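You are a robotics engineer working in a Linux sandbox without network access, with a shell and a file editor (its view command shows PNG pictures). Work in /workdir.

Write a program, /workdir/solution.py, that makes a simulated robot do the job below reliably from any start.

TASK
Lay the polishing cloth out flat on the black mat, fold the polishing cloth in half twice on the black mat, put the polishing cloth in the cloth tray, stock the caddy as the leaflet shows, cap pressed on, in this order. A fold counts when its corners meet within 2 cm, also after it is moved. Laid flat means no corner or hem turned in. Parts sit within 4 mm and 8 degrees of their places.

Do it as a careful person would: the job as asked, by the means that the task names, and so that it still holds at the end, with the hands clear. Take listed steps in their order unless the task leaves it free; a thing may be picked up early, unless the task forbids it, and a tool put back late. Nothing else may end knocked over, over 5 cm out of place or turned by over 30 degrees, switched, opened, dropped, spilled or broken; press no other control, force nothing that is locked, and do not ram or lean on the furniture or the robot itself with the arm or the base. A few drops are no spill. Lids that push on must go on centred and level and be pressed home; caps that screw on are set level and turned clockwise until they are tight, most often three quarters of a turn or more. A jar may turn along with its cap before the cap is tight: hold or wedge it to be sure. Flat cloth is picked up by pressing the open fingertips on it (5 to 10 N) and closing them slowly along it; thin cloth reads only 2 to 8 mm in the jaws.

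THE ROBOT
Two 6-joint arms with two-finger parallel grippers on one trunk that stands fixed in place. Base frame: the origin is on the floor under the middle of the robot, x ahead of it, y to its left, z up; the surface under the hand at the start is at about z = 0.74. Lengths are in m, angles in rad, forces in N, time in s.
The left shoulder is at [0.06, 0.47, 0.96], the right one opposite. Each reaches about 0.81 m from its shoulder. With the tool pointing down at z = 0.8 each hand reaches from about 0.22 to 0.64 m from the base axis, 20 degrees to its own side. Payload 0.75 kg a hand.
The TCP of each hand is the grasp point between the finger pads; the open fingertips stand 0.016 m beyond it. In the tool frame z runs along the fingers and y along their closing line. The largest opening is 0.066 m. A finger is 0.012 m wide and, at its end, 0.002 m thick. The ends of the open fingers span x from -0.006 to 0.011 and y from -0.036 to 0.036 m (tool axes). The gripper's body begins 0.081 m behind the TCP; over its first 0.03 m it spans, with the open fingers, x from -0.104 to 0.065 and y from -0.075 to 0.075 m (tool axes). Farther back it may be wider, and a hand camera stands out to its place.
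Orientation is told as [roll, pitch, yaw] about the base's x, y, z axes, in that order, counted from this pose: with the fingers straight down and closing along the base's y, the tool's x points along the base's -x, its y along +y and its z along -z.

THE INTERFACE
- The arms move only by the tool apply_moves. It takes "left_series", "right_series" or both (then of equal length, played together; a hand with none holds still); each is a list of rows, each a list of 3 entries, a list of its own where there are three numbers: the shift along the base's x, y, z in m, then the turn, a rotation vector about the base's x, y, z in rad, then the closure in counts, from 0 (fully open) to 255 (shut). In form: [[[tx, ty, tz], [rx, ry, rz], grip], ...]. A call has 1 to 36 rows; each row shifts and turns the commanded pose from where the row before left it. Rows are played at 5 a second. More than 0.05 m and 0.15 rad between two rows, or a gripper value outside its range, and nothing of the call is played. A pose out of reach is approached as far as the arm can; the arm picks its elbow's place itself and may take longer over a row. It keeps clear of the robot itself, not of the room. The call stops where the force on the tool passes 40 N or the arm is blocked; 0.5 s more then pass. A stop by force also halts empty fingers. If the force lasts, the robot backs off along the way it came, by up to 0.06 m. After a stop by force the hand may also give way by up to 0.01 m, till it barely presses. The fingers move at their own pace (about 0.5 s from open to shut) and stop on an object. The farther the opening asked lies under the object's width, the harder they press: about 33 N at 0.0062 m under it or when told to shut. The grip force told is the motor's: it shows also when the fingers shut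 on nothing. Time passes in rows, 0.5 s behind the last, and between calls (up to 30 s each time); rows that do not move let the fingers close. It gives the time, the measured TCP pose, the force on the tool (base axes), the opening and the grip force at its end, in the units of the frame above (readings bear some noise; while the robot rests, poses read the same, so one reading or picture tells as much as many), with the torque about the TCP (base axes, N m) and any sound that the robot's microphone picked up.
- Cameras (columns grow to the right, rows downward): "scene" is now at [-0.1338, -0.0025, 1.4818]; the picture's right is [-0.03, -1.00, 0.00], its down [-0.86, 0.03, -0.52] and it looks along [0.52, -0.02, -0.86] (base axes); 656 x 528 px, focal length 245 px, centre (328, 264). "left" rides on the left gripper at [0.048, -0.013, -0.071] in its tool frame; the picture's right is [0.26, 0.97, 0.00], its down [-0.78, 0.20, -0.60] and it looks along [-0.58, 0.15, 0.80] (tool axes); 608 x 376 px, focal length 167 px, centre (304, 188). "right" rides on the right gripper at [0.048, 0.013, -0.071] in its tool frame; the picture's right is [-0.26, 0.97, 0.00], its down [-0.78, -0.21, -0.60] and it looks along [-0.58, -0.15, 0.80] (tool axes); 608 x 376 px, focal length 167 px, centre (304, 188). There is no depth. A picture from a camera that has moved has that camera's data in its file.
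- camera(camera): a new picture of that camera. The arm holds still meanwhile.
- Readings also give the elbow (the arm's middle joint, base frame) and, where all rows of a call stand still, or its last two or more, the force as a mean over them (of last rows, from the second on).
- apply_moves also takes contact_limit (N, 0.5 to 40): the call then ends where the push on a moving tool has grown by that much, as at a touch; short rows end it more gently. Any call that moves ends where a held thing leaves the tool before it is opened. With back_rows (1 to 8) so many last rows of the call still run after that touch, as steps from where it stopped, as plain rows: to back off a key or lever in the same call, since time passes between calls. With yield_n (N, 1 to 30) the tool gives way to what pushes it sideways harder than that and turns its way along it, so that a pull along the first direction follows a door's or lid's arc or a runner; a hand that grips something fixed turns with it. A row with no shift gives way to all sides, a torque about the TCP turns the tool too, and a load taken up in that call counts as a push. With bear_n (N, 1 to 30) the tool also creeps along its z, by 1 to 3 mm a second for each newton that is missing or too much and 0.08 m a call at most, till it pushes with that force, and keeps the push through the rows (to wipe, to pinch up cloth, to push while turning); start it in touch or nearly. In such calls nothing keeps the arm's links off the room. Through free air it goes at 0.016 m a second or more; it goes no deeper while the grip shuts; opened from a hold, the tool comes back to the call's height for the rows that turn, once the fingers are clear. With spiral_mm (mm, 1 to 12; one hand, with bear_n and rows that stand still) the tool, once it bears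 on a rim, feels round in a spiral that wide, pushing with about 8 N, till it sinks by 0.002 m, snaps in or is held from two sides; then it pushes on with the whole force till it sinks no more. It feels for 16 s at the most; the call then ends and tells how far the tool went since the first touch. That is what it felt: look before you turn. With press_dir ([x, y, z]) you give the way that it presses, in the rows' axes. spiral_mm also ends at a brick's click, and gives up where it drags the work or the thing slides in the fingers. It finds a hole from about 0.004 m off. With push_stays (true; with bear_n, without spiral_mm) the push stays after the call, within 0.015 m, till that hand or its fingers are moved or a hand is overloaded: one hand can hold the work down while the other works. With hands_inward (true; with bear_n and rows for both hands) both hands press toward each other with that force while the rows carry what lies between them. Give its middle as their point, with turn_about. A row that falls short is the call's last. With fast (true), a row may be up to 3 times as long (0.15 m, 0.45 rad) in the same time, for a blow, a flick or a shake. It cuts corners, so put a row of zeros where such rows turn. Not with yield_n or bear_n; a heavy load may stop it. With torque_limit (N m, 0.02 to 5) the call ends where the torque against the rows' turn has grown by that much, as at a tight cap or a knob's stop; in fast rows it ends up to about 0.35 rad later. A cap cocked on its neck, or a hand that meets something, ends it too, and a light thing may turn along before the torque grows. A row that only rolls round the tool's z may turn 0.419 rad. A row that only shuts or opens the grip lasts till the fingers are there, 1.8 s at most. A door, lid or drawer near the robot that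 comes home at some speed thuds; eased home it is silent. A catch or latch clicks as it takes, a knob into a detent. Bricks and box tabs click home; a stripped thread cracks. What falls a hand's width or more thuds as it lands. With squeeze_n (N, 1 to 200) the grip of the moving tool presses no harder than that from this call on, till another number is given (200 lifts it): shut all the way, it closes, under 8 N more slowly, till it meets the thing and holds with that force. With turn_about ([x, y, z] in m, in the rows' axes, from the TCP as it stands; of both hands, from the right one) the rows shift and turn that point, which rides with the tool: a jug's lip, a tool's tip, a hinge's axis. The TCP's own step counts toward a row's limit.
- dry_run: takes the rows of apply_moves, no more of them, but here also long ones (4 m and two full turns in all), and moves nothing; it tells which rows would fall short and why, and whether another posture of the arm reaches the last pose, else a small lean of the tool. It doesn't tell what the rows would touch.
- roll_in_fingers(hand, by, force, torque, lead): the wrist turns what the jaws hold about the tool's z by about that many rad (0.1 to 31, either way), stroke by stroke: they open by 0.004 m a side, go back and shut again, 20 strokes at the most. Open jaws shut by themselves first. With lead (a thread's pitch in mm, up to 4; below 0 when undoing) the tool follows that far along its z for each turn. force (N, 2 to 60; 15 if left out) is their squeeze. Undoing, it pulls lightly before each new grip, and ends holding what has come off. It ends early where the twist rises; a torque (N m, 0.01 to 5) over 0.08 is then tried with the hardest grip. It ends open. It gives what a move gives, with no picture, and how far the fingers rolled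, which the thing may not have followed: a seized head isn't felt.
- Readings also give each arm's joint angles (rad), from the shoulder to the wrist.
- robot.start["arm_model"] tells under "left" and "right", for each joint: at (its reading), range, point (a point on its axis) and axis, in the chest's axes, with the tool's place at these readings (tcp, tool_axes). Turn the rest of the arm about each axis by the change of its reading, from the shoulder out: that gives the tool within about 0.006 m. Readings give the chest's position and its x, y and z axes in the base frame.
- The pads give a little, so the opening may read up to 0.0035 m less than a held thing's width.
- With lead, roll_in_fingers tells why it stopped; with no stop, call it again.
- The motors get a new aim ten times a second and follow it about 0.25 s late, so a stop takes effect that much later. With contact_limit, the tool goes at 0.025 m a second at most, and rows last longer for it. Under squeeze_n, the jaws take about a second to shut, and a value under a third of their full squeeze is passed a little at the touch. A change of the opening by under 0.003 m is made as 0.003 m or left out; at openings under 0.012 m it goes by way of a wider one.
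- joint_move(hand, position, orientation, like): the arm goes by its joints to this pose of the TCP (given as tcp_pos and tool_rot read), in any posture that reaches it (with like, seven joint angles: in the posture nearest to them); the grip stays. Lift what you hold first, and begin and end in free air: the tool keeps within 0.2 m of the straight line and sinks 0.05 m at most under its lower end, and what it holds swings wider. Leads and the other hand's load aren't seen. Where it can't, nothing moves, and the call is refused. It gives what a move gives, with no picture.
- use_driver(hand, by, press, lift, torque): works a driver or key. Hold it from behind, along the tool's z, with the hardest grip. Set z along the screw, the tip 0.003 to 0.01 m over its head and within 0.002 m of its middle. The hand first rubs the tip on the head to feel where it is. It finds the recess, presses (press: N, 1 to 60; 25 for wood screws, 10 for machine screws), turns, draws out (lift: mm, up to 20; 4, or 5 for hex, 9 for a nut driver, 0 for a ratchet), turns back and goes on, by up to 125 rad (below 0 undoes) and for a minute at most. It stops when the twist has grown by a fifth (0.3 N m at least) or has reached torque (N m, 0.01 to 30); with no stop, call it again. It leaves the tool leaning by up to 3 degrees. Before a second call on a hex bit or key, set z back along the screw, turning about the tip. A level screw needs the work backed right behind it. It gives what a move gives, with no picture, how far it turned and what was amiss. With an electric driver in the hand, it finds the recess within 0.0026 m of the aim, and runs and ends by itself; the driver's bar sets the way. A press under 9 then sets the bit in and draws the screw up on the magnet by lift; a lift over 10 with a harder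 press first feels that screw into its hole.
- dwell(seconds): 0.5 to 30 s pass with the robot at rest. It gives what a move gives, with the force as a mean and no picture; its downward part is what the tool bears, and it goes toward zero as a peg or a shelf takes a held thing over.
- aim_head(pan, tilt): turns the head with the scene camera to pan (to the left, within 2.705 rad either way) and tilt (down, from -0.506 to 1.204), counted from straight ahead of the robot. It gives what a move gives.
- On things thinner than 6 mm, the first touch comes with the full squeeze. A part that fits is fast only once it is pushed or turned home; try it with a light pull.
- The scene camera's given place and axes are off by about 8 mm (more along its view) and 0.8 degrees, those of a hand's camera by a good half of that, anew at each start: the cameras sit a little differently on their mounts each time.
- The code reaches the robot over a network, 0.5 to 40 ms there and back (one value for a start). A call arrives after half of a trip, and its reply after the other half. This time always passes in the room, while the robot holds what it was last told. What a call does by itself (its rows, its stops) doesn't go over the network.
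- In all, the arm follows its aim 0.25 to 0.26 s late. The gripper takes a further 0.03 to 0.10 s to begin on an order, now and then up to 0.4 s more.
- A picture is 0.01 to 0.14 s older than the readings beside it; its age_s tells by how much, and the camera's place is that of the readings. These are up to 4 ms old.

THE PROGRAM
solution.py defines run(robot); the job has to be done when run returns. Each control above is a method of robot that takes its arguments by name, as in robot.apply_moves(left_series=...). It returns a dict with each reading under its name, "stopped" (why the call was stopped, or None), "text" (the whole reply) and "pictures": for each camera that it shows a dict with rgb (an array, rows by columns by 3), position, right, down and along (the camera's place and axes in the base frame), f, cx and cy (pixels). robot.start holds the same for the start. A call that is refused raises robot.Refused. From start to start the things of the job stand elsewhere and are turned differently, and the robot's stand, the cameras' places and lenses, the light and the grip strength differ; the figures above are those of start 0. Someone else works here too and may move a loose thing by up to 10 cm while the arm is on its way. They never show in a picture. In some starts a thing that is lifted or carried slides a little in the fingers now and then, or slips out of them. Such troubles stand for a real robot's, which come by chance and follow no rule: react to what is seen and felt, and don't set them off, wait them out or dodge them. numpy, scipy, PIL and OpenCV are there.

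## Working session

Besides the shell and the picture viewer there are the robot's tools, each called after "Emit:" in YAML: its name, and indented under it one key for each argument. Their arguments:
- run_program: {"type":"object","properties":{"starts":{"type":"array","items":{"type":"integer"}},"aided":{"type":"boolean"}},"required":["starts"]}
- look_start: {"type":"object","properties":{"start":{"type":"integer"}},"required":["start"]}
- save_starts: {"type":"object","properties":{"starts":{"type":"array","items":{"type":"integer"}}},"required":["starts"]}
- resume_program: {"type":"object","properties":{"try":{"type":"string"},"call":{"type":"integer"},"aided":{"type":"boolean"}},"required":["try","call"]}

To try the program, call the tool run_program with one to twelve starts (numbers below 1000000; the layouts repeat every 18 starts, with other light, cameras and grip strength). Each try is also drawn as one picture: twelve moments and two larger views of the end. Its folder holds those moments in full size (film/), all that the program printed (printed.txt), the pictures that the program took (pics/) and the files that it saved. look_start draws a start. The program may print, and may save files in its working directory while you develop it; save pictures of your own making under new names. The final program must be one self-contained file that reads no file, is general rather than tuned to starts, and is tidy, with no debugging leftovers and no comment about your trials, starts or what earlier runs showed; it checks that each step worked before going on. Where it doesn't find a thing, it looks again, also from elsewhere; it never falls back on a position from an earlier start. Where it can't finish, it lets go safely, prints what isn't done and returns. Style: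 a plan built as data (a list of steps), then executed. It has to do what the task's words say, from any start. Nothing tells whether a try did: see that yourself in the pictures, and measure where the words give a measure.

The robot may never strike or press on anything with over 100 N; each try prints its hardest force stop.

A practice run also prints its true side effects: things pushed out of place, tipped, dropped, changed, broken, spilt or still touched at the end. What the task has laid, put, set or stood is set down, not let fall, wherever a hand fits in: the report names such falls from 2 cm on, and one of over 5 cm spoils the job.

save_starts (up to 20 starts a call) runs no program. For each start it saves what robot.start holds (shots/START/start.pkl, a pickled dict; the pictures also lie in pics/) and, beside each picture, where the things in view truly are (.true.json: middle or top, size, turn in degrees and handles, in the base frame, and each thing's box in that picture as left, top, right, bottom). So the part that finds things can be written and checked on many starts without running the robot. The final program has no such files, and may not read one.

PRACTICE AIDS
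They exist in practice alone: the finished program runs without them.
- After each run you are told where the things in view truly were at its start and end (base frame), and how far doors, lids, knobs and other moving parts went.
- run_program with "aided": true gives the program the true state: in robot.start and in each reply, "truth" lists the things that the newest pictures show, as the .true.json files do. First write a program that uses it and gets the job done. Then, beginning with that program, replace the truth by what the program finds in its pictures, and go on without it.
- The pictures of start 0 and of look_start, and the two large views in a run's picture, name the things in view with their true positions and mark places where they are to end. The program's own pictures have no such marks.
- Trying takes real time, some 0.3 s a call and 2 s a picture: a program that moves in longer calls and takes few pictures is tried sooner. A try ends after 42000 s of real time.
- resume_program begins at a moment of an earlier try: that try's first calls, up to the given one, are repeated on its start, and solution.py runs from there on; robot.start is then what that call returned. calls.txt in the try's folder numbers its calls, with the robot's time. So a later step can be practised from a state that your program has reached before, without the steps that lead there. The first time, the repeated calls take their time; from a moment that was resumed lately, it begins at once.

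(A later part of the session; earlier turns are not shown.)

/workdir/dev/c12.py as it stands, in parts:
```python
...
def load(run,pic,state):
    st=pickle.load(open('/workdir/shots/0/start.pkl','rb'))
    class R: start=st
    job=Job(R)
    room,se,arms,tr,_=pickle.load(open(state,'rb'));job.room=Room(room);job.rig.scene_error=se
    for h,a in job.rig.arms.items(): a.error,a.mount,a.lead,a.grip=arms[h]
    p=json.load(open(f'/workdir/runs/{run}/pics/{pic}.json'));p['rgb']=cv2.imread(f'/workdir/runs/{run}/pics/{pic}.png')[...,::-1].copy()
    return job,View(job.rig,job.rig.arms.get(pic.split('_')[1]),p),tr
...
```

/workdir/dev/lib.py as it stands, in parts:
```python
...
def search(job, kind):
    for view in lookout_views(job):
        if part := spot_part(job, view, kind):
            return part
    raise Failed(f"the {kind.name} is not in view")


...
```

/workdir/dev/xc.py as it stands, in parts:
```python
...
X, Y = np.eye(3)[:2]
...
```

```bash
cd /workdir && sed -n '/^4[2-9] /p;/^5[0-1] /p' runs/176_start744/poses.txt; ls runs/176_start744/pics | grep png | sed -n 20,34p | tr '\n' ' '; echo; grep -l "passed its limit" runs/1[4-7]*/printed.txt | while read f; do d=$(dirname $f); grep "passed its limit" $f | cut -c1-110 | while read l; do n=$(echo "$l" | sed 's/.*call \([0-9]*\) .*/\1/'); echo "$d $l"; grep "^$((n-1)) \|^$n " $d/poses.txt | cut -c1-200; done; done; python3 -c "
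import pickle
print(pickle.load(open('runs/176_start744/state37.pkl','rb'))[0])"
```

```text
42 apply_moves ['right_series', 'left_series'] L [465, 139, 764] [-3.  2.  2.] R [259, 143, 760] [-1. -2.  1.]
43 apply_moves ['right_series', 'left_series'] L [464, 139, 759] [-1.  1.  6.] R [260, 144, 758] [ 1.  3. 10.]
44 apply_moves ['right_series'] L [464, 139, 759] [-1.  2.  6.] R [259, 142, 759] [-3. -7.  4.]
45 apply_moves ['right_series'] L [464, 139, 759] [-2.  1.  6.] R [260, 143, 759] [-1.  1.  4.]
46 apply_moves ['right_series'] L [464, 139, 759] [-1.  2.  6.] R [260, 143, 759] [-0. -2.  7.]
47 apply_moves ['right_series'] L [464, 139, 759] [-0.  1.  6.] R [260, 143, 759] [ 0. -1.  2.]
48 apply_moves ['right_series'] L [464, 139, 759] [-1.  2.  7.] R [260, 143, 759] [-1. -2.  8.]
49 apply_moves ['right_series', 'left_series', 'bear_n', 'press_dir'] L [488, -55, 762] [ 2. -1.  0.] R [258, -69, 761] [-1. -2.  0.]
50 apply_moves ['left_series', 'right_series'] L [484, -63, 770] [ 4. -6.  3.] R [258, -67, 760] [-1. -3.  0.]
51 apply_moves ['left_series', 'right_series'] L [489, -57, 894] [ 5. -7. -0.] R [257, -65, 896] [-0. -0. -2.]
040_right.png 042_scene.png 043_scene.png 044_scene.png 063_scene.png 083_scene.png 098_scene.png 115_scene.png 128_scene.png 129_scene.png 130_scene.png 131_scene.png 166_scene.png 167_scene.png 168_scene.png 
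runs/147_start344 [call 158 stopped: stopped in row 8 (left hand): the force on the tool passed its limit at 40 N (the readin
runs/153_start542 [call 219 stopped: stopped in row 8 (left hand): the force on the tool passed its limit at 40 N (the readin
218 joint_move ['hand', 'position', 'orientation', 'like'] L [373, 100, 883] [-1. -1. -0.] R [194, -438, 1031] [1. 1. 1.]
219 apply_moves ['left_series'] L [511, 75, 782] [ 4. -3.  2.] R [194, -438, 1031] [-0.  0.  0.]
runs/165_start633 [call 342 stopped: stopped in row 21 (left hand): the force on the tool passed its limit at 40 N (the readi
341 apply_moves ['left_series'] L [301, 47, 761] [0. 1. 5.] R [486, -60, 761] [-2. -4.  6.]
342 apply_moves ['left_series', 'right_series', 'bear_n', 'press_dir'] L [288, -160, 761] [-0.  2.  1.] R [561, -180, 760] [3. 1. 3.]
runs/165_start638 [call 550 stopped: stopped in row 12 (left hand): the force on the tool passed its limit at 40 N (the readi
549 apply_moves ['left_series'] L [337, -52, 764] [ 2. -2.  4.] R [558, -47, 760] [-0. -1.  5.]
550 apply_moves ['left_series', 'right_series', 'bear_n', 'press_dir'] L [300, -161, 758] [ 0. -2.  1.] R [570, -174, 760] [-4. -2.  1.]
runs/167_start655 [call 68 stopped: stopped in row 16 (left hand): the force on the tool passed its limit at 40 N (the readin
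67 apply_moves ['right_series'] L [260, -3, 762] [-1.  3.  4.] R [470, -78, 759] [-2. -2.  4.]
68 apply_moves ['left_series', 'right_series', 'bear_n', 'press_dir'] L [263, -171, 760] [-0. -1.  3.] R [518, -178, 759] [0. 1. 3.]
runs/168_start662 [call 69 stopped: stopped in row 12 (left hand): the force on the tool passed its limit at 44 N (the readin
68 apply_moves ['right_series'] L [264, -29, 756] [-1.  4.  6.] R [458, -68, 760] [1. 2. 2.]
69 apply_moves ['left_series', 'right_series', 'bear_n', 'press_dir'] L [265, -135, 752] [ 2. -2.  1.] R [498, -155, 761] [-2. -2.  2.]
runs/176_start744 [call 49 stopped: stopped in row 21 (left hand): the force on the tool passed its limit at 46 N (the readin
48 apply_moves ['right_series'] L [464, 139, 759] [-1.  2.  7.] R [260, 143, 759] [-1. -2.  8.]
49 apply_moves ['right_series', 'left_series', 'bear_n', 'press_dir'] L [488, -55, 762] [ 2. -1.  0.] R [258, -69, 761] [-1. -2.  0.]
[ 0.45604244 -0.04761241  0.0039553   0.21660197  0.99458717 -0.646281
  0.54819835  0.00411477]grep: runs/147_start344/poses.txt: No such file or directory
```

```bash
cd /workdir && python3 - <<'EOF'
import glob,re,numpy as np
rows=[]
for f in glob.glob('runs/17[356]*/poses.txt')+glob.glob('runs/16[578]*/poses.txt'):
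    for l in open(f):
        m=re.search(r"^(\d+) (\w+) (\[.*?\]) L \[(.*?)\] \[(.*?)\] R \[(.*?)\] \[(.*?)\]",l)
        if not m: continue
        for s,p,F in ((1,m[4],m[5]),(-1,m[6],m[7])):
            p=np.array(eval('['+p+']')); F=np.array([float(x) for x in F.split()])
            rows.append((np.hypot(p[0]-60,p[1]-470*s),np.linalg.norm(F),'bear_n' in m[3],s,p[2],int(m[1])))
r=np.array(rows)
for b in (1,0):
  for lo in range(400,760,40):
    k=(r[:,2]==b)&(r[:,0]>=lo)&(r[:,0]<lo+40)
    if k.sum(): print(b,lo,k.sum(),np.percentile(r[k,1],[50,90,99,100]).round())
EOF
```

```text
1 400 4 [6. 7. 7. 7.]
1 440 36 [ 6.  8. 10. 10.]
1 480 60 [6. 7. 8. 9.]
1 520 142 [ 7.  8. 13. 15.]
1 560 248 [ 8. 10. 13. 14.]
1 600 183 [ 8.  9. 11. 12.]
1 640 195 [ 7.  9. 11. 12.]
1 680 207 [ 6.  9. 14. 20.]
0 400 1183 [ 3.  6. 11. 15.]
0 440 4041 [ 2.  8. 13. 19.]
0 480 3959 [ 3.  5. 10. 25.]
0 520 8921 [ 3.  9. 12. 26.]
0 560 5488 [ 4.  7. 10. 39.]
0 600 4744 [ 5.  8. 11. 25.]
0 640 3106 [ 5.  8. 11. 17.]
0 680 668 [ 5.  8. 10. 14.]
```

```bash
cd /workdir && cat dev/r20.py; cat dev/r16.py; python3 dev/r16.py '17[56]*'; python3 dev/r20.py x '17[56]*' | tail -28
```

```text
# r20.py AXIS RUNS: budget of fold 2 in the strip's frame
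import sys,glob,pickle,numpy as np
np.set_printoptions(precision=1,suppress=True,linewidth=200)
rows=[]; AX=sys.argv[1]
for d in sorted(sum([glob.glob('runs/'+p) for p in sys.argv[2:]],[])):
    try: R=pickle.load(open(d+'/res.pkl','rb'))
    except Exception: continue
    g=lambda tag,st=None:[r for r in R if r['tag']==tag and (st is None or r['stage']==st)]
    if not g('end','f2') or not g('held'): continue
    b,f,si,s,h,p,sm,e=g('before')[-1],g('front')[-1],g('sighted')[-1],g('spine')[-1],g('held')[-1],g('pinned')[-1],g('smooth')[-1],g('end','f2')[-1]
    al=f['extra'][3]; u=(al if AX=='x' else np.cross([0,0,1],al))*1e3
    c=lambda r:r['c'][[1,2,3,0]]@u
    row=[np.degrees(np.arctan2(al[1],al[0])),b['extra'][0]@u-c(b)[2:].min(), f['extra'][2]@u-c(b)[2:].mean(), f['extra'][0]*1e3, c(f)[2:].mean()-c(b)[2:].mean(), c(si)[2:].mean()-c(b)[2:].mean(),
         si['L']@u-c(si)[2:].mean(), s['L']@u-c(s)[2:].mean(),
         si['extra'][1]@u-c(si)[:2].max(), si['extra'][0]@u-c(si)[:2].max(), c(s)[:2].mean()-c(si)[:2].mean(), h['extra']@u-c(s)[:2].mean(), (h['L']-h['extra'])@u,
         c(h)[:2].mean()-c(s)[:2].mean(), c(h)[2:].mean()-h['L']@u, (sm['L']-h['L'])@u, c(e)[2:].mean()-c(h)[2:].mean(), c(e)[:2].mean()-c(h)[:2].mean(), c(e)[2:].mean()-c(e)[:2].mean()]
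    rows.append(row); print(d[5:8],d[-3:],' '.join('%5.0f'%v for v in row))
print('       ',' '.join('%5s'%v for v in 'yaw hNear mouth aside mvArc mvGrp flap flap2 hFar rFar mvLow goal miss lowFl flapH drift top low ERR'.split()))
a=np.array(rows); print('mean   ',' '.join('%5.1f'%v for v in a.mean(0))); print('sd     ',' '.join('%5.1f'%v for v in a.std(0))); print('corr   ',' '.join('%5.2f'%v for v in np.corrcoef(a.T)[-1]))
np.save('/tmp/a.npy',a)
# r16.py PATTERN...: change of the corners by the tray step, in the packet's frame
import sys,glob,pickle,numpy as np
sys.path.insert(0,'dev')
np.set_printoptions(precision=1,suppress=True,linewidth=200)
rows=[]
def rz(a): return np.array([[np.cos(a),-np.sin(a),0],[np.sin(a),np.cos(a),0],[0,0,1]])
for d in sorted(sum([glob.glob('runs/'+p) for p in sys.argv[1:]],[])):
    try: R=pickle.load(open(d+'/res.pkl','rb'))
    except Exception: continue
    g=lambda tag,st=None:[r for r in R if r['tag']==tag and (st is None or r['stage']==st)]
    if not g('end','tray') or not g('end','f2') or d[-3:]=='504': continue
    c=lambda r:r['c'][[1,2,3,0]]*1e3
    tr=pickle.load(open(sorted(glob.glob(d+'/state*.pkl'))[-1],'rb'))[3]['cloth tray']
    yaw=(np.radians(tr['yaw'])+np.pi/4)%(np.pi/2)-np.pi/4
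    rel=lambda c:np.r_[c[2:,:2].mean(0)-c[:2,:2].mean(0),(c[3]-c[2])[:2],(c[1]-c[0])[:2]]
    e,p,t=c(g('end','f2')[-1]),c(g('picked')[-1]),c(g('end','tray')[-1])@rz(yaw+1.48)
    row=np.r_[rel(e),rel(p)-rel(e),rel(t)-rel(p),rel(t),g('picked')[-1]['w'][1]*1e3]; rows.append(row)
    print(d[-3:],' '.join('%3.0f'%v+(' |' if k%6==5 else '') for k,v in enumerate(row)))
print('f2: top-low, L4-L3, L2-L1 | pick | tow | tray | w'); print(np.mean(rows,0)); print(np.std(rows,0))
699   2  -2   0   3   6  -1 |   1  -1   1  -0  -1   1 |  -1  -1  -0   3  -2  -3 |   2  -3   1   6   3  -3 |   8
700   4   3   1  -2   4   5 |  -0  -0   0   0   0   0 |  -2   3  -5   7  -1  -2 |   2   6  -4   5   3   3 |   4
701   6  -1   4  -7   6   1 |  -0  -0   1   0   0   0 |  -2   1  -5   6   0  -1 |   3  -0   0  -1   6   0 |   9
702  10  -0   7  -9   7   4 |   0  -0   0  -0   0  -1 |  -1   2  -8   7   1  -0 |   9   1  -1  -2   8   3 |   3
703   6   1  -4  -2   4   3 |   0   0  -0  -1   0   0 |  -1   1  -1   6   1  -2 |   5   3  -5   3   5   1 |   3
704   7  -3   5  -7   6   1 |   0  -0   0  -1  -0   1 |  -3   4  -9   9  -0  -1 |   4   1  -4   1   6   1 |   3
719   3   3  -1  -2   3   3 |   0  -1   1  -0  -0  -1 |  -1  -2  -1   4   3   0 |   3   1  -1   2   6   2 |   3
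720  12  -2   5   3   5   2 |  -0  -1   1   0  -0   1 |  -8  -2  -6   7  -2  -3 |   3  -5   0  10   3   0 |  10
722  -1  -1   6  -8   5   2 |  -0  -1   1   1  -2  -0 |  -2   4  -6   5  -0  -1 |  -4   2   1  -2   3   1 |  10
737   9   4   8   4   6   2 |  -0   0  -1   0   0  -0 | -10   3  -8   6   1  -1 |  -2   7  -1  10   7   1 |  11
738   5   2   3   0  -0   7 |   0  -0  -0   1   0   0 |  -6  -2  -4   2   2  -2 |  -0  -1  -1   3   1   5 |  11
740   7  -1   5  -8   6   2 |  -1  -0   0  -0   0  -0 | -10   0  -9   9   1  -1 |  -4  -1  -4   1   7   1 |   8
741  -3  -3  10 -13   6   0 |  -1   0   1   1  -0  -0 |   1  -1   2   0  -2  -1 |  -3  -3  13 -12   4  -1 |  10
742  -0  -1   1   0   6   1 |   0  -1   0  -1   0   0 |  -1  -5  -2   2   2  -2 |  -1  -7  -1   1   8  -1 |   3
743  -9   4  -1  -2   6   0 |  -1  -0   0   0   0   0 |  -6   6  -5   8  -1  -1 | -16  10  -6   6   5  -1 |   4
744  10  -9  10 -15   4   1 |   1  -0   1   1   0   0 |  -5   6 -10  13  -2  -3 |   6  -3   1  -1   2  -2 |   4
745   6   2  -4   1   1   1 |   0  -0   1  -0   1  -0 |  -2   4  -3   7  -0   0 |   4   6  -6   8   2   1 |   4
746  -9   3  -2   1   5   2 |  -1  -0   0   0   0   0 |  -3   1  -1   2   1  -2 | -13   4  -3   3   6   0 |   9
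747  -1  -5   3 -16   7   2 |   1   0   1  -0   0   1 |   3   3  -5   4   2  -0 |   2  -1  -1 -12   9   3 |   6
748   4  -4   9  -2   4   1 |  -0   0  -1   0   0   0 |  -5  -1  -7   5  -2  -2 |  -1  -4   1   3   2  -1 |  10
749   8  -1   4   0   3   1 |  -0   0   0   0   0  -1 |  -2   2  -6   7  -1  -1 |   6   1  -2   7   2  -1 |   4
750  10  -0   9   2   7   2 |  -1  -0  -2   0  -1  -1 |  -3   4  -7   6  -0  -1 |   7   3  -0   8   6   0 |   3
751   1  -3   0  -2   2   0 |   0   1  -0   1   1   0 |   1   1   1   7  -1  -1 |   2  -1   1   6   2  -1 |   9
752   5  -7   1  -9   4  -1 |  -0   0  -1   0  -0  -0 |  -5   5 -11  14  -1  -1 |  -0  -2 -11   5   3  -3 |  12
f2: top-low, L4-L3, L2-L1 | pick | tow | tray | w
[ 3.8 -0.8  3.3 -3.7  4.7  1.7 -0.2 -0.1  0.2  0.1 -0.1  0.  -3.   1.5 -4.9  6.  -0.1 -1.2  0.6  0.6 -1.4  2.4  4.5  0.5  6.8]
[5.4 3.3 4.2 5.6 1.8 1.8 0.5 0.5 0.8 0.6 0.6 0.6 3.2 2.8 3.5 3.2 1.3 0.8 5.6 4.  4.2 5.6 2.2 1.8 3.2]
175 699     1    -2    44    -2     4     8    41    42    -3     1    -1   -33    -0     7    40     5     9     6     2
175 700     2    -1    45    -2     2     8    42    43     0     2    -1   -34    -1     1    36     1     5     1     4
175 701     2    -2    44    -2     4     8    42    42     6     5    -1   -32     0     3    38     1     0    -3     6
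175 702     1    -0    42     3     7    11    41    41    -2     3    -3   -30     0     0    36     1     3    -1    10
175 703     2    -2    43    -1     3     7    42    41     2     3    -1   -33     0     1    37     1    -2    -5     6
175 704    -0    -1    43    -1     2     9    40    38     5     4    -2   -28     0    -0    30     1     2    -2     7
175 719     1    -1    46    -3     3    13    39    40     7     4    -0   -31    -0     4    40     2    -2     0     3
175 720     2    -2    43    -1     2     3    47    45     7     3    -7   -32    -2     1    40     8    10     3    12
175 722     2    -2    44     3     6    16    39    39     9     6     1   -30    -0     3    33    -0    -3    -1    -2
175 737     2    -2    44    -1     6    10    43    43     7     3    -3   -34    -0     2    44     1     3     2     9
175 738    -1    -2    46    -5     1    -1    48    47     1     3    -2   -39     1     2    43     0    -2    -4     5
175 740     2    -2    44    -4     1     8    40    42     3     4    -1   -30     0     4    39     0    -4    -4     6
176 741     3    -2    43    -1     4     9    39    39     3     3     0   -34    -0    10    35     2     8     1    -3
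176 742     1    -2    43     1     6     9    41    40    -4     3    -2   -33     1     4    37    -2    -4    -3    -1
176 743     3    -2    44    -1     3     9    43    42     1     4     0   -36    -0     8    42     1    -6    -1    -8
176 744     2    -2    43    -1     1     9    40    38     1     1    -4   -29    -1     1    17     2    24    -0    10
176 745     2    -2    46    -2     3    12    39    40     2     2    -4   -32    -0     4    37     3     1    -4     6
176 746     2    -2    45    -3     3     6    42    42    -0     2     0   -38     0     4    42    -0    -5     3    -8
176 747    -2     4    42    -1     4    10    40    41     2     4     2   -35     1     4    37    -1    -0    -0    -1
176 748     2    -1    45    -3     4     7    42    42     1     2     0   -36     0     5    40    -1    -0    -4     4
176 749    -2    -2    45    -1     4    12    40    41    -3     1    -2   -36     1     1    42    -1     0    -2     8
176 750     2    -2    44    -1     4     3    48    47    -0     1    -5   -37    -1    -2    40     9    12     6    10
176 751    -3    -1    46    -1     5    17    36    35    -1     2    -0   -34     1     0    32     0     1    -2     1
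176 752     2    -3    44    -4     1     6    41    41    -3     2    -1   -35    -1     2    39     3     3    -1     5
          yaw hNear mouth aside mvArc mvGrp  flap flap2  hFar  rFar mvLow  goal  miss lowFl flapH drift   top   low   ERR
mean      1.2  -1.5  44.0  -1.6   3.6   8.6  41.5  41.4   1.7   2.8  -1.5 -33.5  -0.0   2.9  37.3   1.5   2.2  -0.7   3.8
sd        1.6   1.4   1.2   1.8   1.6   3.8   2.8   2.6   3.6   1.3   2.0   2.8   0.7   2.6   5.5   2.6   6.5   3.0   5.3
corr    -0.06 -0.13 -0.14  0.01 -0.19 -0.24  0.30  0.26  0.09 -0.25 -0.73  0.34 -0.27 -0.70 -0.15  0.43  0.52 -0.06  1.00
```

```bash
cd /workdir && grep -n "def probe" -A14 dev/xc.py | cut -c1-260; python3 - <<'EOF'
import glob,pickle,numpy as np
np.set_printoptions(precision=0,suppress=True,linewidth=220)
for d in sorted(glob.glob('runs/17[356]*')):
    R=pickle.load(open(d+'/res.pkl','rb'))
    g=lambda tag,st=None:[r for r in R if r['tag']==tag and (st is None or r['stage']==st)]
    al=g('front')[-1]['extra'][3]*1e3; out=np.cross([0,0,1],al)
    S=[g(t)[-1] for t in ('before','sighted','spine','hem','held','pinned','smooth')]+[g('end','f2')[-1]]
    c=np.array([r['c'][[1,2,3,0]] for r in S])
    x=c@al; x0=x[1,:2].mean(); y=c@out; y0=y[1,:2].mean()
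    f=lambda v:' '.join('%3.0f'%a for a in v)
    print(d[-3:],'L1x',f(x[:,0]-x0),'L2x',f(x[:,1]-x0),'z2',f(c[:,1,2]*1e3-742),'y',f(y[1:5,:2].mean(1)-y0),'ERR %3.0f'%(x[-1,2:].mean()-x[-1,:2].mean()))
EOF
```

```text
21:def probe(rig, tag, extra=None):
22-    L, R = rig.left, rig.right
23-    if tag in PROBES or tag in PICS: rig.look()
24-    record(stage=STAGE[0], tag=tag, c=truth(), L=L.tip, R=R.tip, w=(L.width, R.width), extra=extra, call=NCALL[0])
25-    if tag in PICS: rig.look(L); rig.look(R)
26-    if tag == 'lifted': say('s%.1f' % extra[0])
27-    if tag == 'front': say('t%.0f/%.0f' % (extra[0] * 1e3, extra[1] * 1e3))
28-    if tag == 'ruck': c = extra[0]; say('r%d/%d' % tuple(mm([apart(c[1], c[2]), apart(c[0], c[3])])))
29-    if tag == 'felt': say('dz%.1f' % (extra * 1e3))
30-    if tag == 'picked': say('w%.1f' % (R.width * 1e3))
31-def stage_end(job, step, trouble=None):
32-    name = SHORT.get(step.name); STAGE[0] = {'flat': 'f1', 'f1': 'turn', 'turn': 'f2', 'f2': 'tray'}.get(name, STAGE[0])
33-    if trouble:
34-        say('FAIL@%d' % NCALL[0])
35-        if STOP[0] and name in ('turn', 'f2', 'tray') or name == 'f1' and 'meet' in str(trouble) and STOP[0]: clear_hands(job); job.rig.look(); gaps(name); record(stage=name, tag='end', c=truth(), call=NCALL[0]); raise SystemError
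--
45:def probe_caddy(*a): pass
46:def probe_seat(job, view, seat, seen):
47-    if TRUTH.get(BLOWER.name, {}).get('tilt', 0) > 2: say('BT%d@%s' % (TRUTH[BLOWER.name]['tilt'], seat.kind.name[-4:]))
48:def probe_cap(*a): pass
49:def probe_seen(*a): pass
50:def probe_held(*a): pass
51-def seated(job):
52-    job.overview(); c = TRUTH['cleaning caddy']; cd = Caddy(at_height(c['centre'], c['foot_top_z'][0]), np.radians(c['yaw']))
53-    say('END', *['%s%s' % (k.name[-4:], mm(np.array(TRUTH[k.name]['centre']) - cd.seat(k).at(k.height / 2))) + (' t%d' % TRUTH[k.name]['tilt']) * (TRUTH[k.name]['tilt'] > 3) for k in KINDS if k.name in TRUTH])
54-def auto_resume(robot, pattern):
55-    """the saved state whose tray and cloth are where they are now"""
56-    import glob
57-    now = {t['name']: t for t in robot.camera(camera='scene')['truth'] if 'top' not in t}
58-    def miss(f):
59-        tr = pickle.load(open(f, 'rb'))[3]
60-        return np.abs(np.array(tr['polishing cloth']['own_corners']) - now['polishing cloth']['own_corners']).sum() + 100 * np.abs(np.array(tr['cloth tray']['centre']) - now['cloth tray']['centre']).sum()
61-    f = min(glob.glob('/workdir/runs/' + pattern + '/state*.pkl'), key=miss)
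62-    job = resume(robot, f[len('/workdir/runs/'):]); NCALL[0] += 1; return job
675 L1x  15  -3  -3  -3   0   2   5  -1 L2x  20   3   3   2   5   8  10   5 z2   3   3   3   3   3   4   4   4 y   0   0   1   1 ERR  -3
676 L1x  15  -3  -8  -8  -6  -3  -3  -6 L2x  21   3  -3  -4  -2   1   2  -2 z2   4   4   4   4   3   4   3   3 y   0 -10 -10 -10 ERR   4
677 L1x  21  -3  -5  -4  -4  -3  -3  -5 L2x  27   3   1   2   2   3   4   2 z2   3   3   3   3   3   3   3   3 y   0  -4  -4  -4 ERR   4
678 L1x  21  -2  -2   0   4   7   8   4 L2x  24   2   2   4   8  11  11   8 z2   4   4   4   4   4   5   3   4 y   0   0  -0  -1 ERR -11
679 L1x  21  -3  -3  -0   2   2   3  -6 L2x  25   3   2   4   6   7   8  -0 z2   4   4   4   4   4   4   3   4 y   0  -2  -3  -3 ERR  -8
680 L1x  16  -2  -2  -1   5   5   5   0 L2x  19   2   3   3   8   8   9   5 z2   4   4   4   4   3   3   4   3 y   0  -1  -1  -2 ERR  -0
681 L1x  16  -3  -3  -2  -1   1   0  -6 L2x  21   3   2   4   4   6   5  -0 z2   4   4   4   4   4   4   4   3 y   0  -0  -0   2 ERR   2
682 L1x  16  -3  -4  -2  -1  -0   1  -1 L2x  21   3   2   4   5   6   7   5 z2   3   4   4   4   4   3   3   3 y   0 -10  -9  -9 ERR   5
683 L1x  11  -1  -1  -1  -0   4   3   1 L2x  14   1   1   1   4   7   7   5 z2  15  14  14  14  13  13  11   9 y   0   0   0   5 ERR  -7
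684 L1x  21  -1  -5  -3   2   3   3   1 L2x  21   1  -4  -3   2   4   4   3 z2  13  12  12  12  12  12  11   5 y   0  -8  -8  -7 ERR  -2
685 L1x  21  -1  -3  -2  -3   1   3  -2 L2x  24   1   0   1   1   5   7   3 z2   5   5   5   5   5   5   4   4 y   0  -6  -9  -7 ERR   1
686 L1x  18  -0  -2   0  -1  -0   1  -4 L2x  19   0  -1   1   0   0   3  -2 z2  10  10  10  10  10   9   8   7 y   0  -3  -5  -1 ERR -12
699 L1x  18  -3  -4  -1   3   8  11   9 L2x  23   3   2   5   9  14  16  15 z2   3   3   3   3   3   3   4   3 y   0  -5  -5  -4 ERR   2
700 L1x  22  -2  -3  -3  -2  -1  -1  -1 L2x  26   2   1   2   2   3   4   3 z2   4   4   4   4   4   4   3   3 y   0  -1  -2  -0 ERR   4
701 L1x  21  -2  -3  -2  -0   2   2  -4 L2x  25   2   1   2   5   6   7   2 z2  11  10  10  10  11  10   8   4 y   0  -7  -8  -8 ERR   6
702 L1x  12  -3  -6  -6  -5  -4  -4  -7 L2x  18   3   0   0   0   2   2   0 z2   9   8   8   8   8   8   7   4 y   0  -9  -8  -6 ERR  10
703 L1x  23  -2  -2  -1  -1   1   0  -6 L2x  26   2   1   3   3   5   5  -2 z2   4   4   4   4   4   3   4   3 y   0  -8 -10  -9 ERR   6
704 L1x  20  -2  -4  -4  -4  -3  -3  -6 L2x  26   2   1   1   1   2   3  -0 z2   9   8   9   8   8   8   6   4 y   0 -14 -14 -10 ERR   7
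719 L1x  21  -1  -1   1   3   4   5   2 L2x  21   1   0   2   5   7   7   6 z2  10  10  10  10  10   5   8   3 y   0  -1  -1   1 ERR   3
720 L1x  10  -2  -9  -9  -9  -4  -3  -7 L2x  13   2  -6  -6  -5  -1   1  -2 z2  12  12  11  11  11  11   9   4 y   0 -15 -13 -12 ERR  12
722 L1x  20  -2  -1   1   2   3   4  -0 L2x  24   2   3   5   6   6   8   5 z2  11  11  11  11  11  11   9   7 y   0  -7  -6  -5 ERR  -2
737 L1x  11  -3  -5  -5  -3  -3  -1  -2 L2x  15   3  -1   0   1   1   4   4 z2  11  11  10  10  10  10   8   3 y   0  -2  -4  -4 ERR   9
738 L1x  17   1  -1  -2  -0   1   1  -4 L2x  17  -1  -3  -2  -0  -0   2  -4 z2   9   9   9   8   8   9   8   4 y   0  -3  -7  -6 ERR   5
740 L1x  21  -2  -3  -2   1   1   3  -4 L2x  26   2   2   2   6   5   8   2 z2   9  10  10  10  10  10   7   4 y   0  -6  -7  -6 ERR   6
741 L1x  23  -3  -3   0   6   8   9   8 L2x  27   3   3   6  13  14  15  14 z2   3   3   3   3   3   3   3   3 y   0   0  -0   1 ERR  -3
742 L1x  15  -3  -5  -4  -1  -1  -1  -4 L2x  21   3   1   2   5   5   5   2 z2   4   4   4   4   4   4   4   3 y   0  -2  -2  -0 ERR  -1
743 L1x  21  -2  -2   0   6   8   7   5 L2x  27   2   3   6  12  13  14  11 z2   4   4   4   4   4   3   3   3 y   0  -0  -0   1 ERR  -8
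744 L1x  12  -3  -7  -7  -5  -3  -3  -5 L2x  18   3  -1  -3  -1   1   1  -1 z2   3   3   3   3   3   3   3   3 y   0  -6  -7  -8 ERR  10
745 L1x  18  -1  -5  -5  -1   0   1  -5 L2x  19   1  -3  -2   1   1   3  -3 z2   4   4   4   4   4   4   4   3 y   0 -13 -12 -13 ERR   6
746 L1x  22  -2  -2   1   2   6   6   5 L2x  27   2   2   4   6  10  11  10 z2   3   3   3   3   3   3   3   3 y   0   0  -1   3 ERR  -8
747 L1x  31  -3  -1   1   3   3   4   2 L2x  36   3   5   6   9  10  11   9 z2   3   3   3   3   3   3   3   3 y   0  -1  -1  -2 ERR  -1
748 L1x  10  -2  -2  -0   2   3   0  -2 L2x  15   2   2   4   7   7   5   2 z2   4   4   4   4   4   4   4   3 y   0   0  -0   1 ERR   4
749 L1x  10  -2  -4  -3  -3  -3  -2  -5 L2x  14   2  -1   0   0   0   1  -2 z2   3   3   3   3   3   3   4   3 y   0  -2  -2  -2 ERR   8
750 L1x  13  -3  -8 -11 -10  -1   0  -4 L2x  19   3  -2  -4  -4   6   8   3 z2   4   4   4   4   4   4   4   3 y   0 -14 -13 -14 ERR  10
751 L1x  16  -1  -2  -2  -1   0   0  -3 L2x  18   1   1   1   1   2   3  -1 z2   4   4   4   4   4   4   3   3 y   0  -1  -2   0 ERR   1
752 L1x  25  -2  -2  -2  -0   3   4  -2 L2x  27   2   1   2   3   7   8   2 z2   4   4   4   4   4   4   3   3 y   0  -3  -4  -3 ERR   5
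```

```bash
cd /workdir && cat > dev/r40.py <<'EOF'
# r40.py: observables against fold-2 and tray errors
import glob,pickle,numpy as np,itertools,sys
np.set_printoptions(precision=2,suppress=True,linewidth=220)
def rz(a): return np.array([[np.cos(a),-np.sin(a),0],[np.sin(a),np.cos(a),0],[0,0,1]])
OFF={'173':(0,0),'175':(6,2),'176':(5,1)}
X=[];Y=[];N=[]
for d in sorted(glob.glob('runs/17[356]*')):
    R=pickle.load(open(d+'/res.pkl','rb'))
    g=lambda tag,st=None:[r for r in R if r['tag']==tag and (st is None or r['stage']==st)]
    if not g('end','tray'): continue
    al=g('front')[-1]['extra'][3]*1e3; out=np.cross([0,0,1],al)
    c=lambda r:r['c'][[1,2,3,0]]
    si,s=g('sighted')[-1],g('spine')[-1]
    dv=s['extra'][3]-si['extra'][1]
    e=c(g('end','f2')[-1]); o=OFF[d[5:8]]
    tr=pickle.load(open(sorted(glob.glob(d+'/state*.pkl'))[-1],'rb'))[3]['cloth tray']
    yaw=(np.radians(tr['yaw'])+np.pi/4)%(np.pi/2)-np.pi/4
    t=c(g('end','tray')[-1])@rz(yaw+1.48)*1e3
    fl=g('flap')[-1]['extra']; b=g('before')[-1]
    X.append([dv@al,dv@out,fl[0]*1e3,fl[1]*1e3,g('hem')[-1]['extra']*1e3,s['w'][1]*1e3,s['w'][0]*1e3,(s['R']-s['L'])@al,(s['R']-s['L'])@out,(si['extra'][0]-s['L'])@al,np.degrees(np.arctan2(al[1],al[0])),g('front')[-1]['extra'][1]*1e3,g('picked')[-1]['w'][1]*1e3,(c(s)[:2].mean(0)-c(si)[:2].mean(0))@out])
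    de=e[2:].mean(0)-e[:2].mean(0); dt=t[2:].mean(0)-t[:2].mean(0)
    Y.append([de@al-o[0],de@out-o[1],dt[0]-o[0],dt[1]-o[1]]); N.append(d[-3:])
X=np.array(X);Y=np.array(Y); names='dx dy end hem aside wR wL RLx RLy len yaw room wT truedy'.split()
print('     ',' '.join('%6s'%n for n in names)); print('mean ',' '.join('%6.1f'%v for v in X.mean(0))); print('sd   ',' '.join('%6.1f'%v for v in X.std(0)))
for k,n in enumerate(['f2x','f2y','trx','try']):
    print('%5s'%n,' '.join('%6.2f'%np.corrcoef(X[:,j],Y[:,k])[0,1] for j in range(len(names))),'mean %.1f sd %.1f'%(Y[:,k].mean(),Y[:,k].std()))
for k,n in enumerate(['f2x','f2y','trx','try']):
  for m in (1,2,3):
    res=[]
    for js in itertools.combinations(range(len(names)-2),m):
        A=np.c_[np.ones(len(X)),X[:,js]-X[:,js].mean(0)]; H=A@np.linalg.pinv(A); r=(Y[:,k]-H@Y[:,k])/(1-np.diag(H))
        res.append((np.sqrt((r**2).mean()),[names[j] for j in js],np.linalg.lstsq(A,Y[:,k],rcond=None)[0]))
    res.sort(key=lambda r:r[0])
    for r in res[:2]: print(n,'%.1f'%r[0],r[1],r[2])
if len(sys.argv)>1:
  for n,x,y in sorted(zip(N,X,Y),key=lambda r:r[1][int(sys.argv[1])]): print(n,' '.join('%6.1f'%v for v in x),'|',' '.join('%4.0f'%v for v in y))
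EOF
python3 dev/r40.py 1
```

```text
          dx     dy    end    hem  aside     wR     wL    RLx    RLy    len    yaw   room     wT truedy
mean    -1.6   -4.4   41.5   35.5    0.1    2.2    2.5   -0.5  -84.2  240.1    1.0    7.8    6.5   -4.6
sd       3.0    4.4    2.6    2.3    2.2    0.4    0.3    3.6    2.3    3.6    1.7    1.5    3.3    4.6
  f2x  -0.33  -0.55   0.08  -0.11   0.14   0.20  -0.16  -0.07   0.42   0.58   0.14  -0.06   0.15  -0.60 mean -2.1 sd 5.3
  f2y   0.21   0.09  -0.03   0.06   0.08  -0.12   0.27   0.02  -0.08  -0.29   0.02   0.11  -0.33   0.23 mean -2.9 sd 3.5
  trx  -0.14  -0.45  -0.01  -0.26   0.12   0.14  -0.20  -0.02   0.24   0.40   0.05  -0.02   0.08  -0.49 mean -5.7 sd 6.7
  try  -0.02   0.04   0.03  -0.02  -0.05   0.15   0.25  -0.14  -0.06  -0.43  -0.02   0.09  -0.45   0.03 mean -1.2 sd 4.0
f2x 4.6 ['len'] [-2.07  0.86]
f2x 4.7 ['dy'] [-2.07 -0.66]
f2x 4.0 ['dy', 'len'] [-2.07 -0.54  0.72]
f2x 4.3 ['RLy', 'len'] [-2.07  0.77  0.77]
f2x 4.0 ['dx', 'dy', 'len'] [-2.07 -0.28 -0.52  0.67]
f2x 4.0 ['dy', 'len', 'yaw'] [-2.07 -0.54  0.71  0.3 ]
f2y 3.6 ['wL'] [-2.94  2.83]
f2y 3.6 ['len'] [-2.94 -0.28]
f2y 3.6 ['dx', 'wL'] [-2.94  0.25  2.87]
f2y 3.6 ['wL', 'len'] [-2.94  1.98 -0.21]
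f2y 3.6 ['dx', 'wL', 'len'] [-2.94  0.2   2.2  -0.16]
f2y 3.6 ['dx', 'wR', 'wL'] [-2.94  0.24 -0.95  2.88]
trx 6.2 ['dy'] [-5.73 -0.68]
trx 6.5 ['len'] [-5.73  0.75]
trx 6.1 ['dy', 'len'] [-5.73 -0.58  0.6 ]
trx 6.3 ['dy', 'hem'] [-5.73 -0.64 -0.56]
trx 6.1 ['dy', 'hem', 'len'] [-5.73 -0.52 -0.67  0.65]
trx 6.1 ['dy', 'end', 'len'] [-5.73 -0.62 -0.41  0.65]
try 3.8 ['len'] [-1.17 -0.47]
try 4.1 ['wR'] [-1.17  1.48]
try 3.8 ['wR', 'len'] [-1.17  2.07 -0.5 ]
try 3.9 ['RLx', 'len'] [-1.17 -0.16 -0.48]
try 3.8 ['wR', 'RLx', 'len'] [-1.17  1.93 -0.14 -0.5 ]
try 3.8 ['aside', 'wR', 'len'] [-1.17 -0.01  2.06 -0.5 ]
750   -1.6  -14.9   46.8   36.0    2.3    2.4    2.2    0.9  -78.2  241.3    2.2    9.2    3.0  -14.3 |    5   -1    2    2
704   -1.0  -14.0   38.3   35.0    1.3    2.8    3.2   -3.2  -82.1  239.6   -0.2    9.1    3.2  -14.0 |    1   -5   -2   -1
720  -10.4  -11.6   45.8   39.5   -0.5    2.0    2.2   -3.4  -80.4  245.0    2.0    9.5    9.7  -14.8 |    6   -5   -3   -7
745   -3.4   -9.9   40.0   35.5    0.8    2.0    2.6   -0.1  -81.9  238.1    2.3    8.2    3.5  -13.4 |    1    1   -1    5
699    2.9   -9.0   40.3   31.5    4.3    2.0    2.3    1.0  -83.4  241.8    0.6    6.5    7.9   -5.5 |   -4   -4   -4   -5
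703   -0.3   -9.0   41.0   37.0    1.5    2.0    2.3    2.0  -84.0  237.0    2.1    8.2    3.0   -8.5 |    0   -1   -1    1
684   -4.8   -8.1   39.8   35.0    2.8    2.0    3.2    6.3  -84.9  238.9   -1.1    5.6    3.5   -8.1 |   -2   -2  -13    1
702   -2.1   -8.0   41.0   33.5   -2.5    2.2    2.5   -3.5  -80.4  244.7    0.5   10.2    3.2   -8.5 |    4   -2    3   -1
738    2.1   -8.0   45.8   36.5   -1.0    3.2    2.4    5.9  -83.7  242.8   -0.9    5.5   11.2   -3.0 |   -1   -0   -6   -3
722   -1.3   -7.0   39.3   33.5    3.0    2.2    2.2   -9.2  -82.5  232.7    2.1    8.8   10.1   -6.5 |   -8   -3  -10    0
742    2.9   -6.1   42.0   35.5    1.8    1.8    2.4    4.2  -85.3  242.8    1.3    8.7    3.3   -2.0 |   -6   -1   -6   -8
685   -1.0   -6.0   43.3   30.5   -2.0    2.4    2.4   -0.6  -84.1  239.5    0.2    5.4   11.2   -6.0 |    1  -10   -1   -4
701   -2.2   -5.9   42.5   34.5   -1.2    2.0    2.4   -1.8  -80.7  235.9    1.7    8.1    9.4   -7.0 |   -0   -3   -3   -2
740   -2.3   -5.9   39.3   34.5    0.0    2.0    2.4   -3.2  -84.9  240.5    2.4    8.3    8.4   -6.5 |    0   -3  -10   -3
676   -6.3   -5.7   46.0   38.0   -1.2    1.9    2.2    2.4  -83.2  244.9    2.8    6.3   10.4   -9.7 |    4  -10    2   -8
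749    1.1   -5.0   42.5   36.0    0.8    1.9    2.2   -0.6  -88.1  244.4   -1.7    8.2    4.5   -1.6 |    3   -2    1    0
751    2.3   -4.9   38.3   36.5   -1.2    2.1    2.1    1.1  -86.6  240.3   -3.4    7.4    9.3   -1.0 |   -4   -4   -3   -2
682   -6.2   -4.8   42.0   31.5    0.5    3.8    2.3   -4.6  -86.1  242.2    1.9    7.4    3.0  -10.0 |    5   -5    4    1
700   -2.1   -3.9   40.8   32.0    1.5    2.2    3.1   -4.5  -85.2  236.5    1.7    6.5    4.3   -1.5 |   -2    1   -4    4
744   -8.2   -3.7   38.0   36.5   -1.2    2.5    2.3   -1.2  -82.6  247.1    2.3    7.4    4.1   -6.4 |    5  -10    1   -4
752   -0.1   -3.0   41.3   33.0   -0.2    2.4    2.6    2.2  -83.2  238.3    1.5    6.3   12.1   -3.0 |    0   -8   -5   -3
737   -2.1   -2.9   44.8   37.5    0.0    1.9    2.5   -2.1  -84.4  241.7    2.2    8.1   10.7   -2.4 |    3    2   -8    5
686   -4.0   -0.9   42.0   39.0   -3.5    2.1    2.7   -2.5  -88.4  237.5    1.1    5.0    3.2   -3.0 |  -12   -5  -15    2
679   -4.0   -0.3   45.0   39.0   -0.5    1.8    2.3   -1.2  -86.0  238.2   -3.7    8.5    3.5   -2.1 |   -8   -4  -14   -1
675   -1.0   -0.0   39.3   36.0    4.3    2.1    2.1   -0.2  -85.9  242.8   -1.3    7.3    3.4    0.0 |   -3    1   -6   -0
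678    0.0    0.0   38.0   39.0   -1.2    2.5    2.8    3.2  -82.7  236.1    0.6    8.5    3.6    0.0 |  -11    3  -24    5
681    0.0    0.0   37.3   37.5   -0.2    2.0    3.3   -2.9  -87.3  240.7    3.0    7.6   10.4   -0.5 |    2   -4   -1   -8
683    0.0    0.0   45.3   38.5   -2.0    2.2    2.2   -8.4  -84.5  240.1    0.8    8.7    3.2    0.0 |   -7   -4  -13   -3
743    0.0    0.0   43.3   33.5    0.3    2.4    2.7   -2.2  -86.5  237.2    2.6    9.1    3.6   -0.0 |  -13    3  -21    9
748    0.0    0.0   41.0   35.0    2.3    2.2    2.2   -1.7  -84.4  247.8    2.3    8.3   10.0    0.0 |   -1   -5   -6   -5
680    1.0    1.0   39.3   36.0    0.3    2.1    2.4   -1.3  -82.2  240.1    2.1    8.3    8.8   -0.5 |   -0   -6   -4   -5
741   -0.9    1.1   41.5   32.5    3.5    1.9    2.2    6.3  -86.4  238.1    3.0    8.4    9.9    0.0 |   -8   -3   -8   -4
747    2.0    1.1   40.8   37.5   -1.7    2.0    2.7    6.3  -87.2  231.8   -1.7   11.9    6.0   -0.9 |   -6   -6   -3   -2
719   -4.0    1.1   37.5   35.0   -3.5    1.8    3.0   -1.7  -85.7  237.2    1.1    5.2    3.2   -1.0 |   -3    1   -3   -1
746   -3.0    1.1   43.5   36.5   -5.0    2.0    2.7   -0.9  -84.1  238.2    2.4    8.8    8.8    0.0 |  -13    3  -18    3
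```

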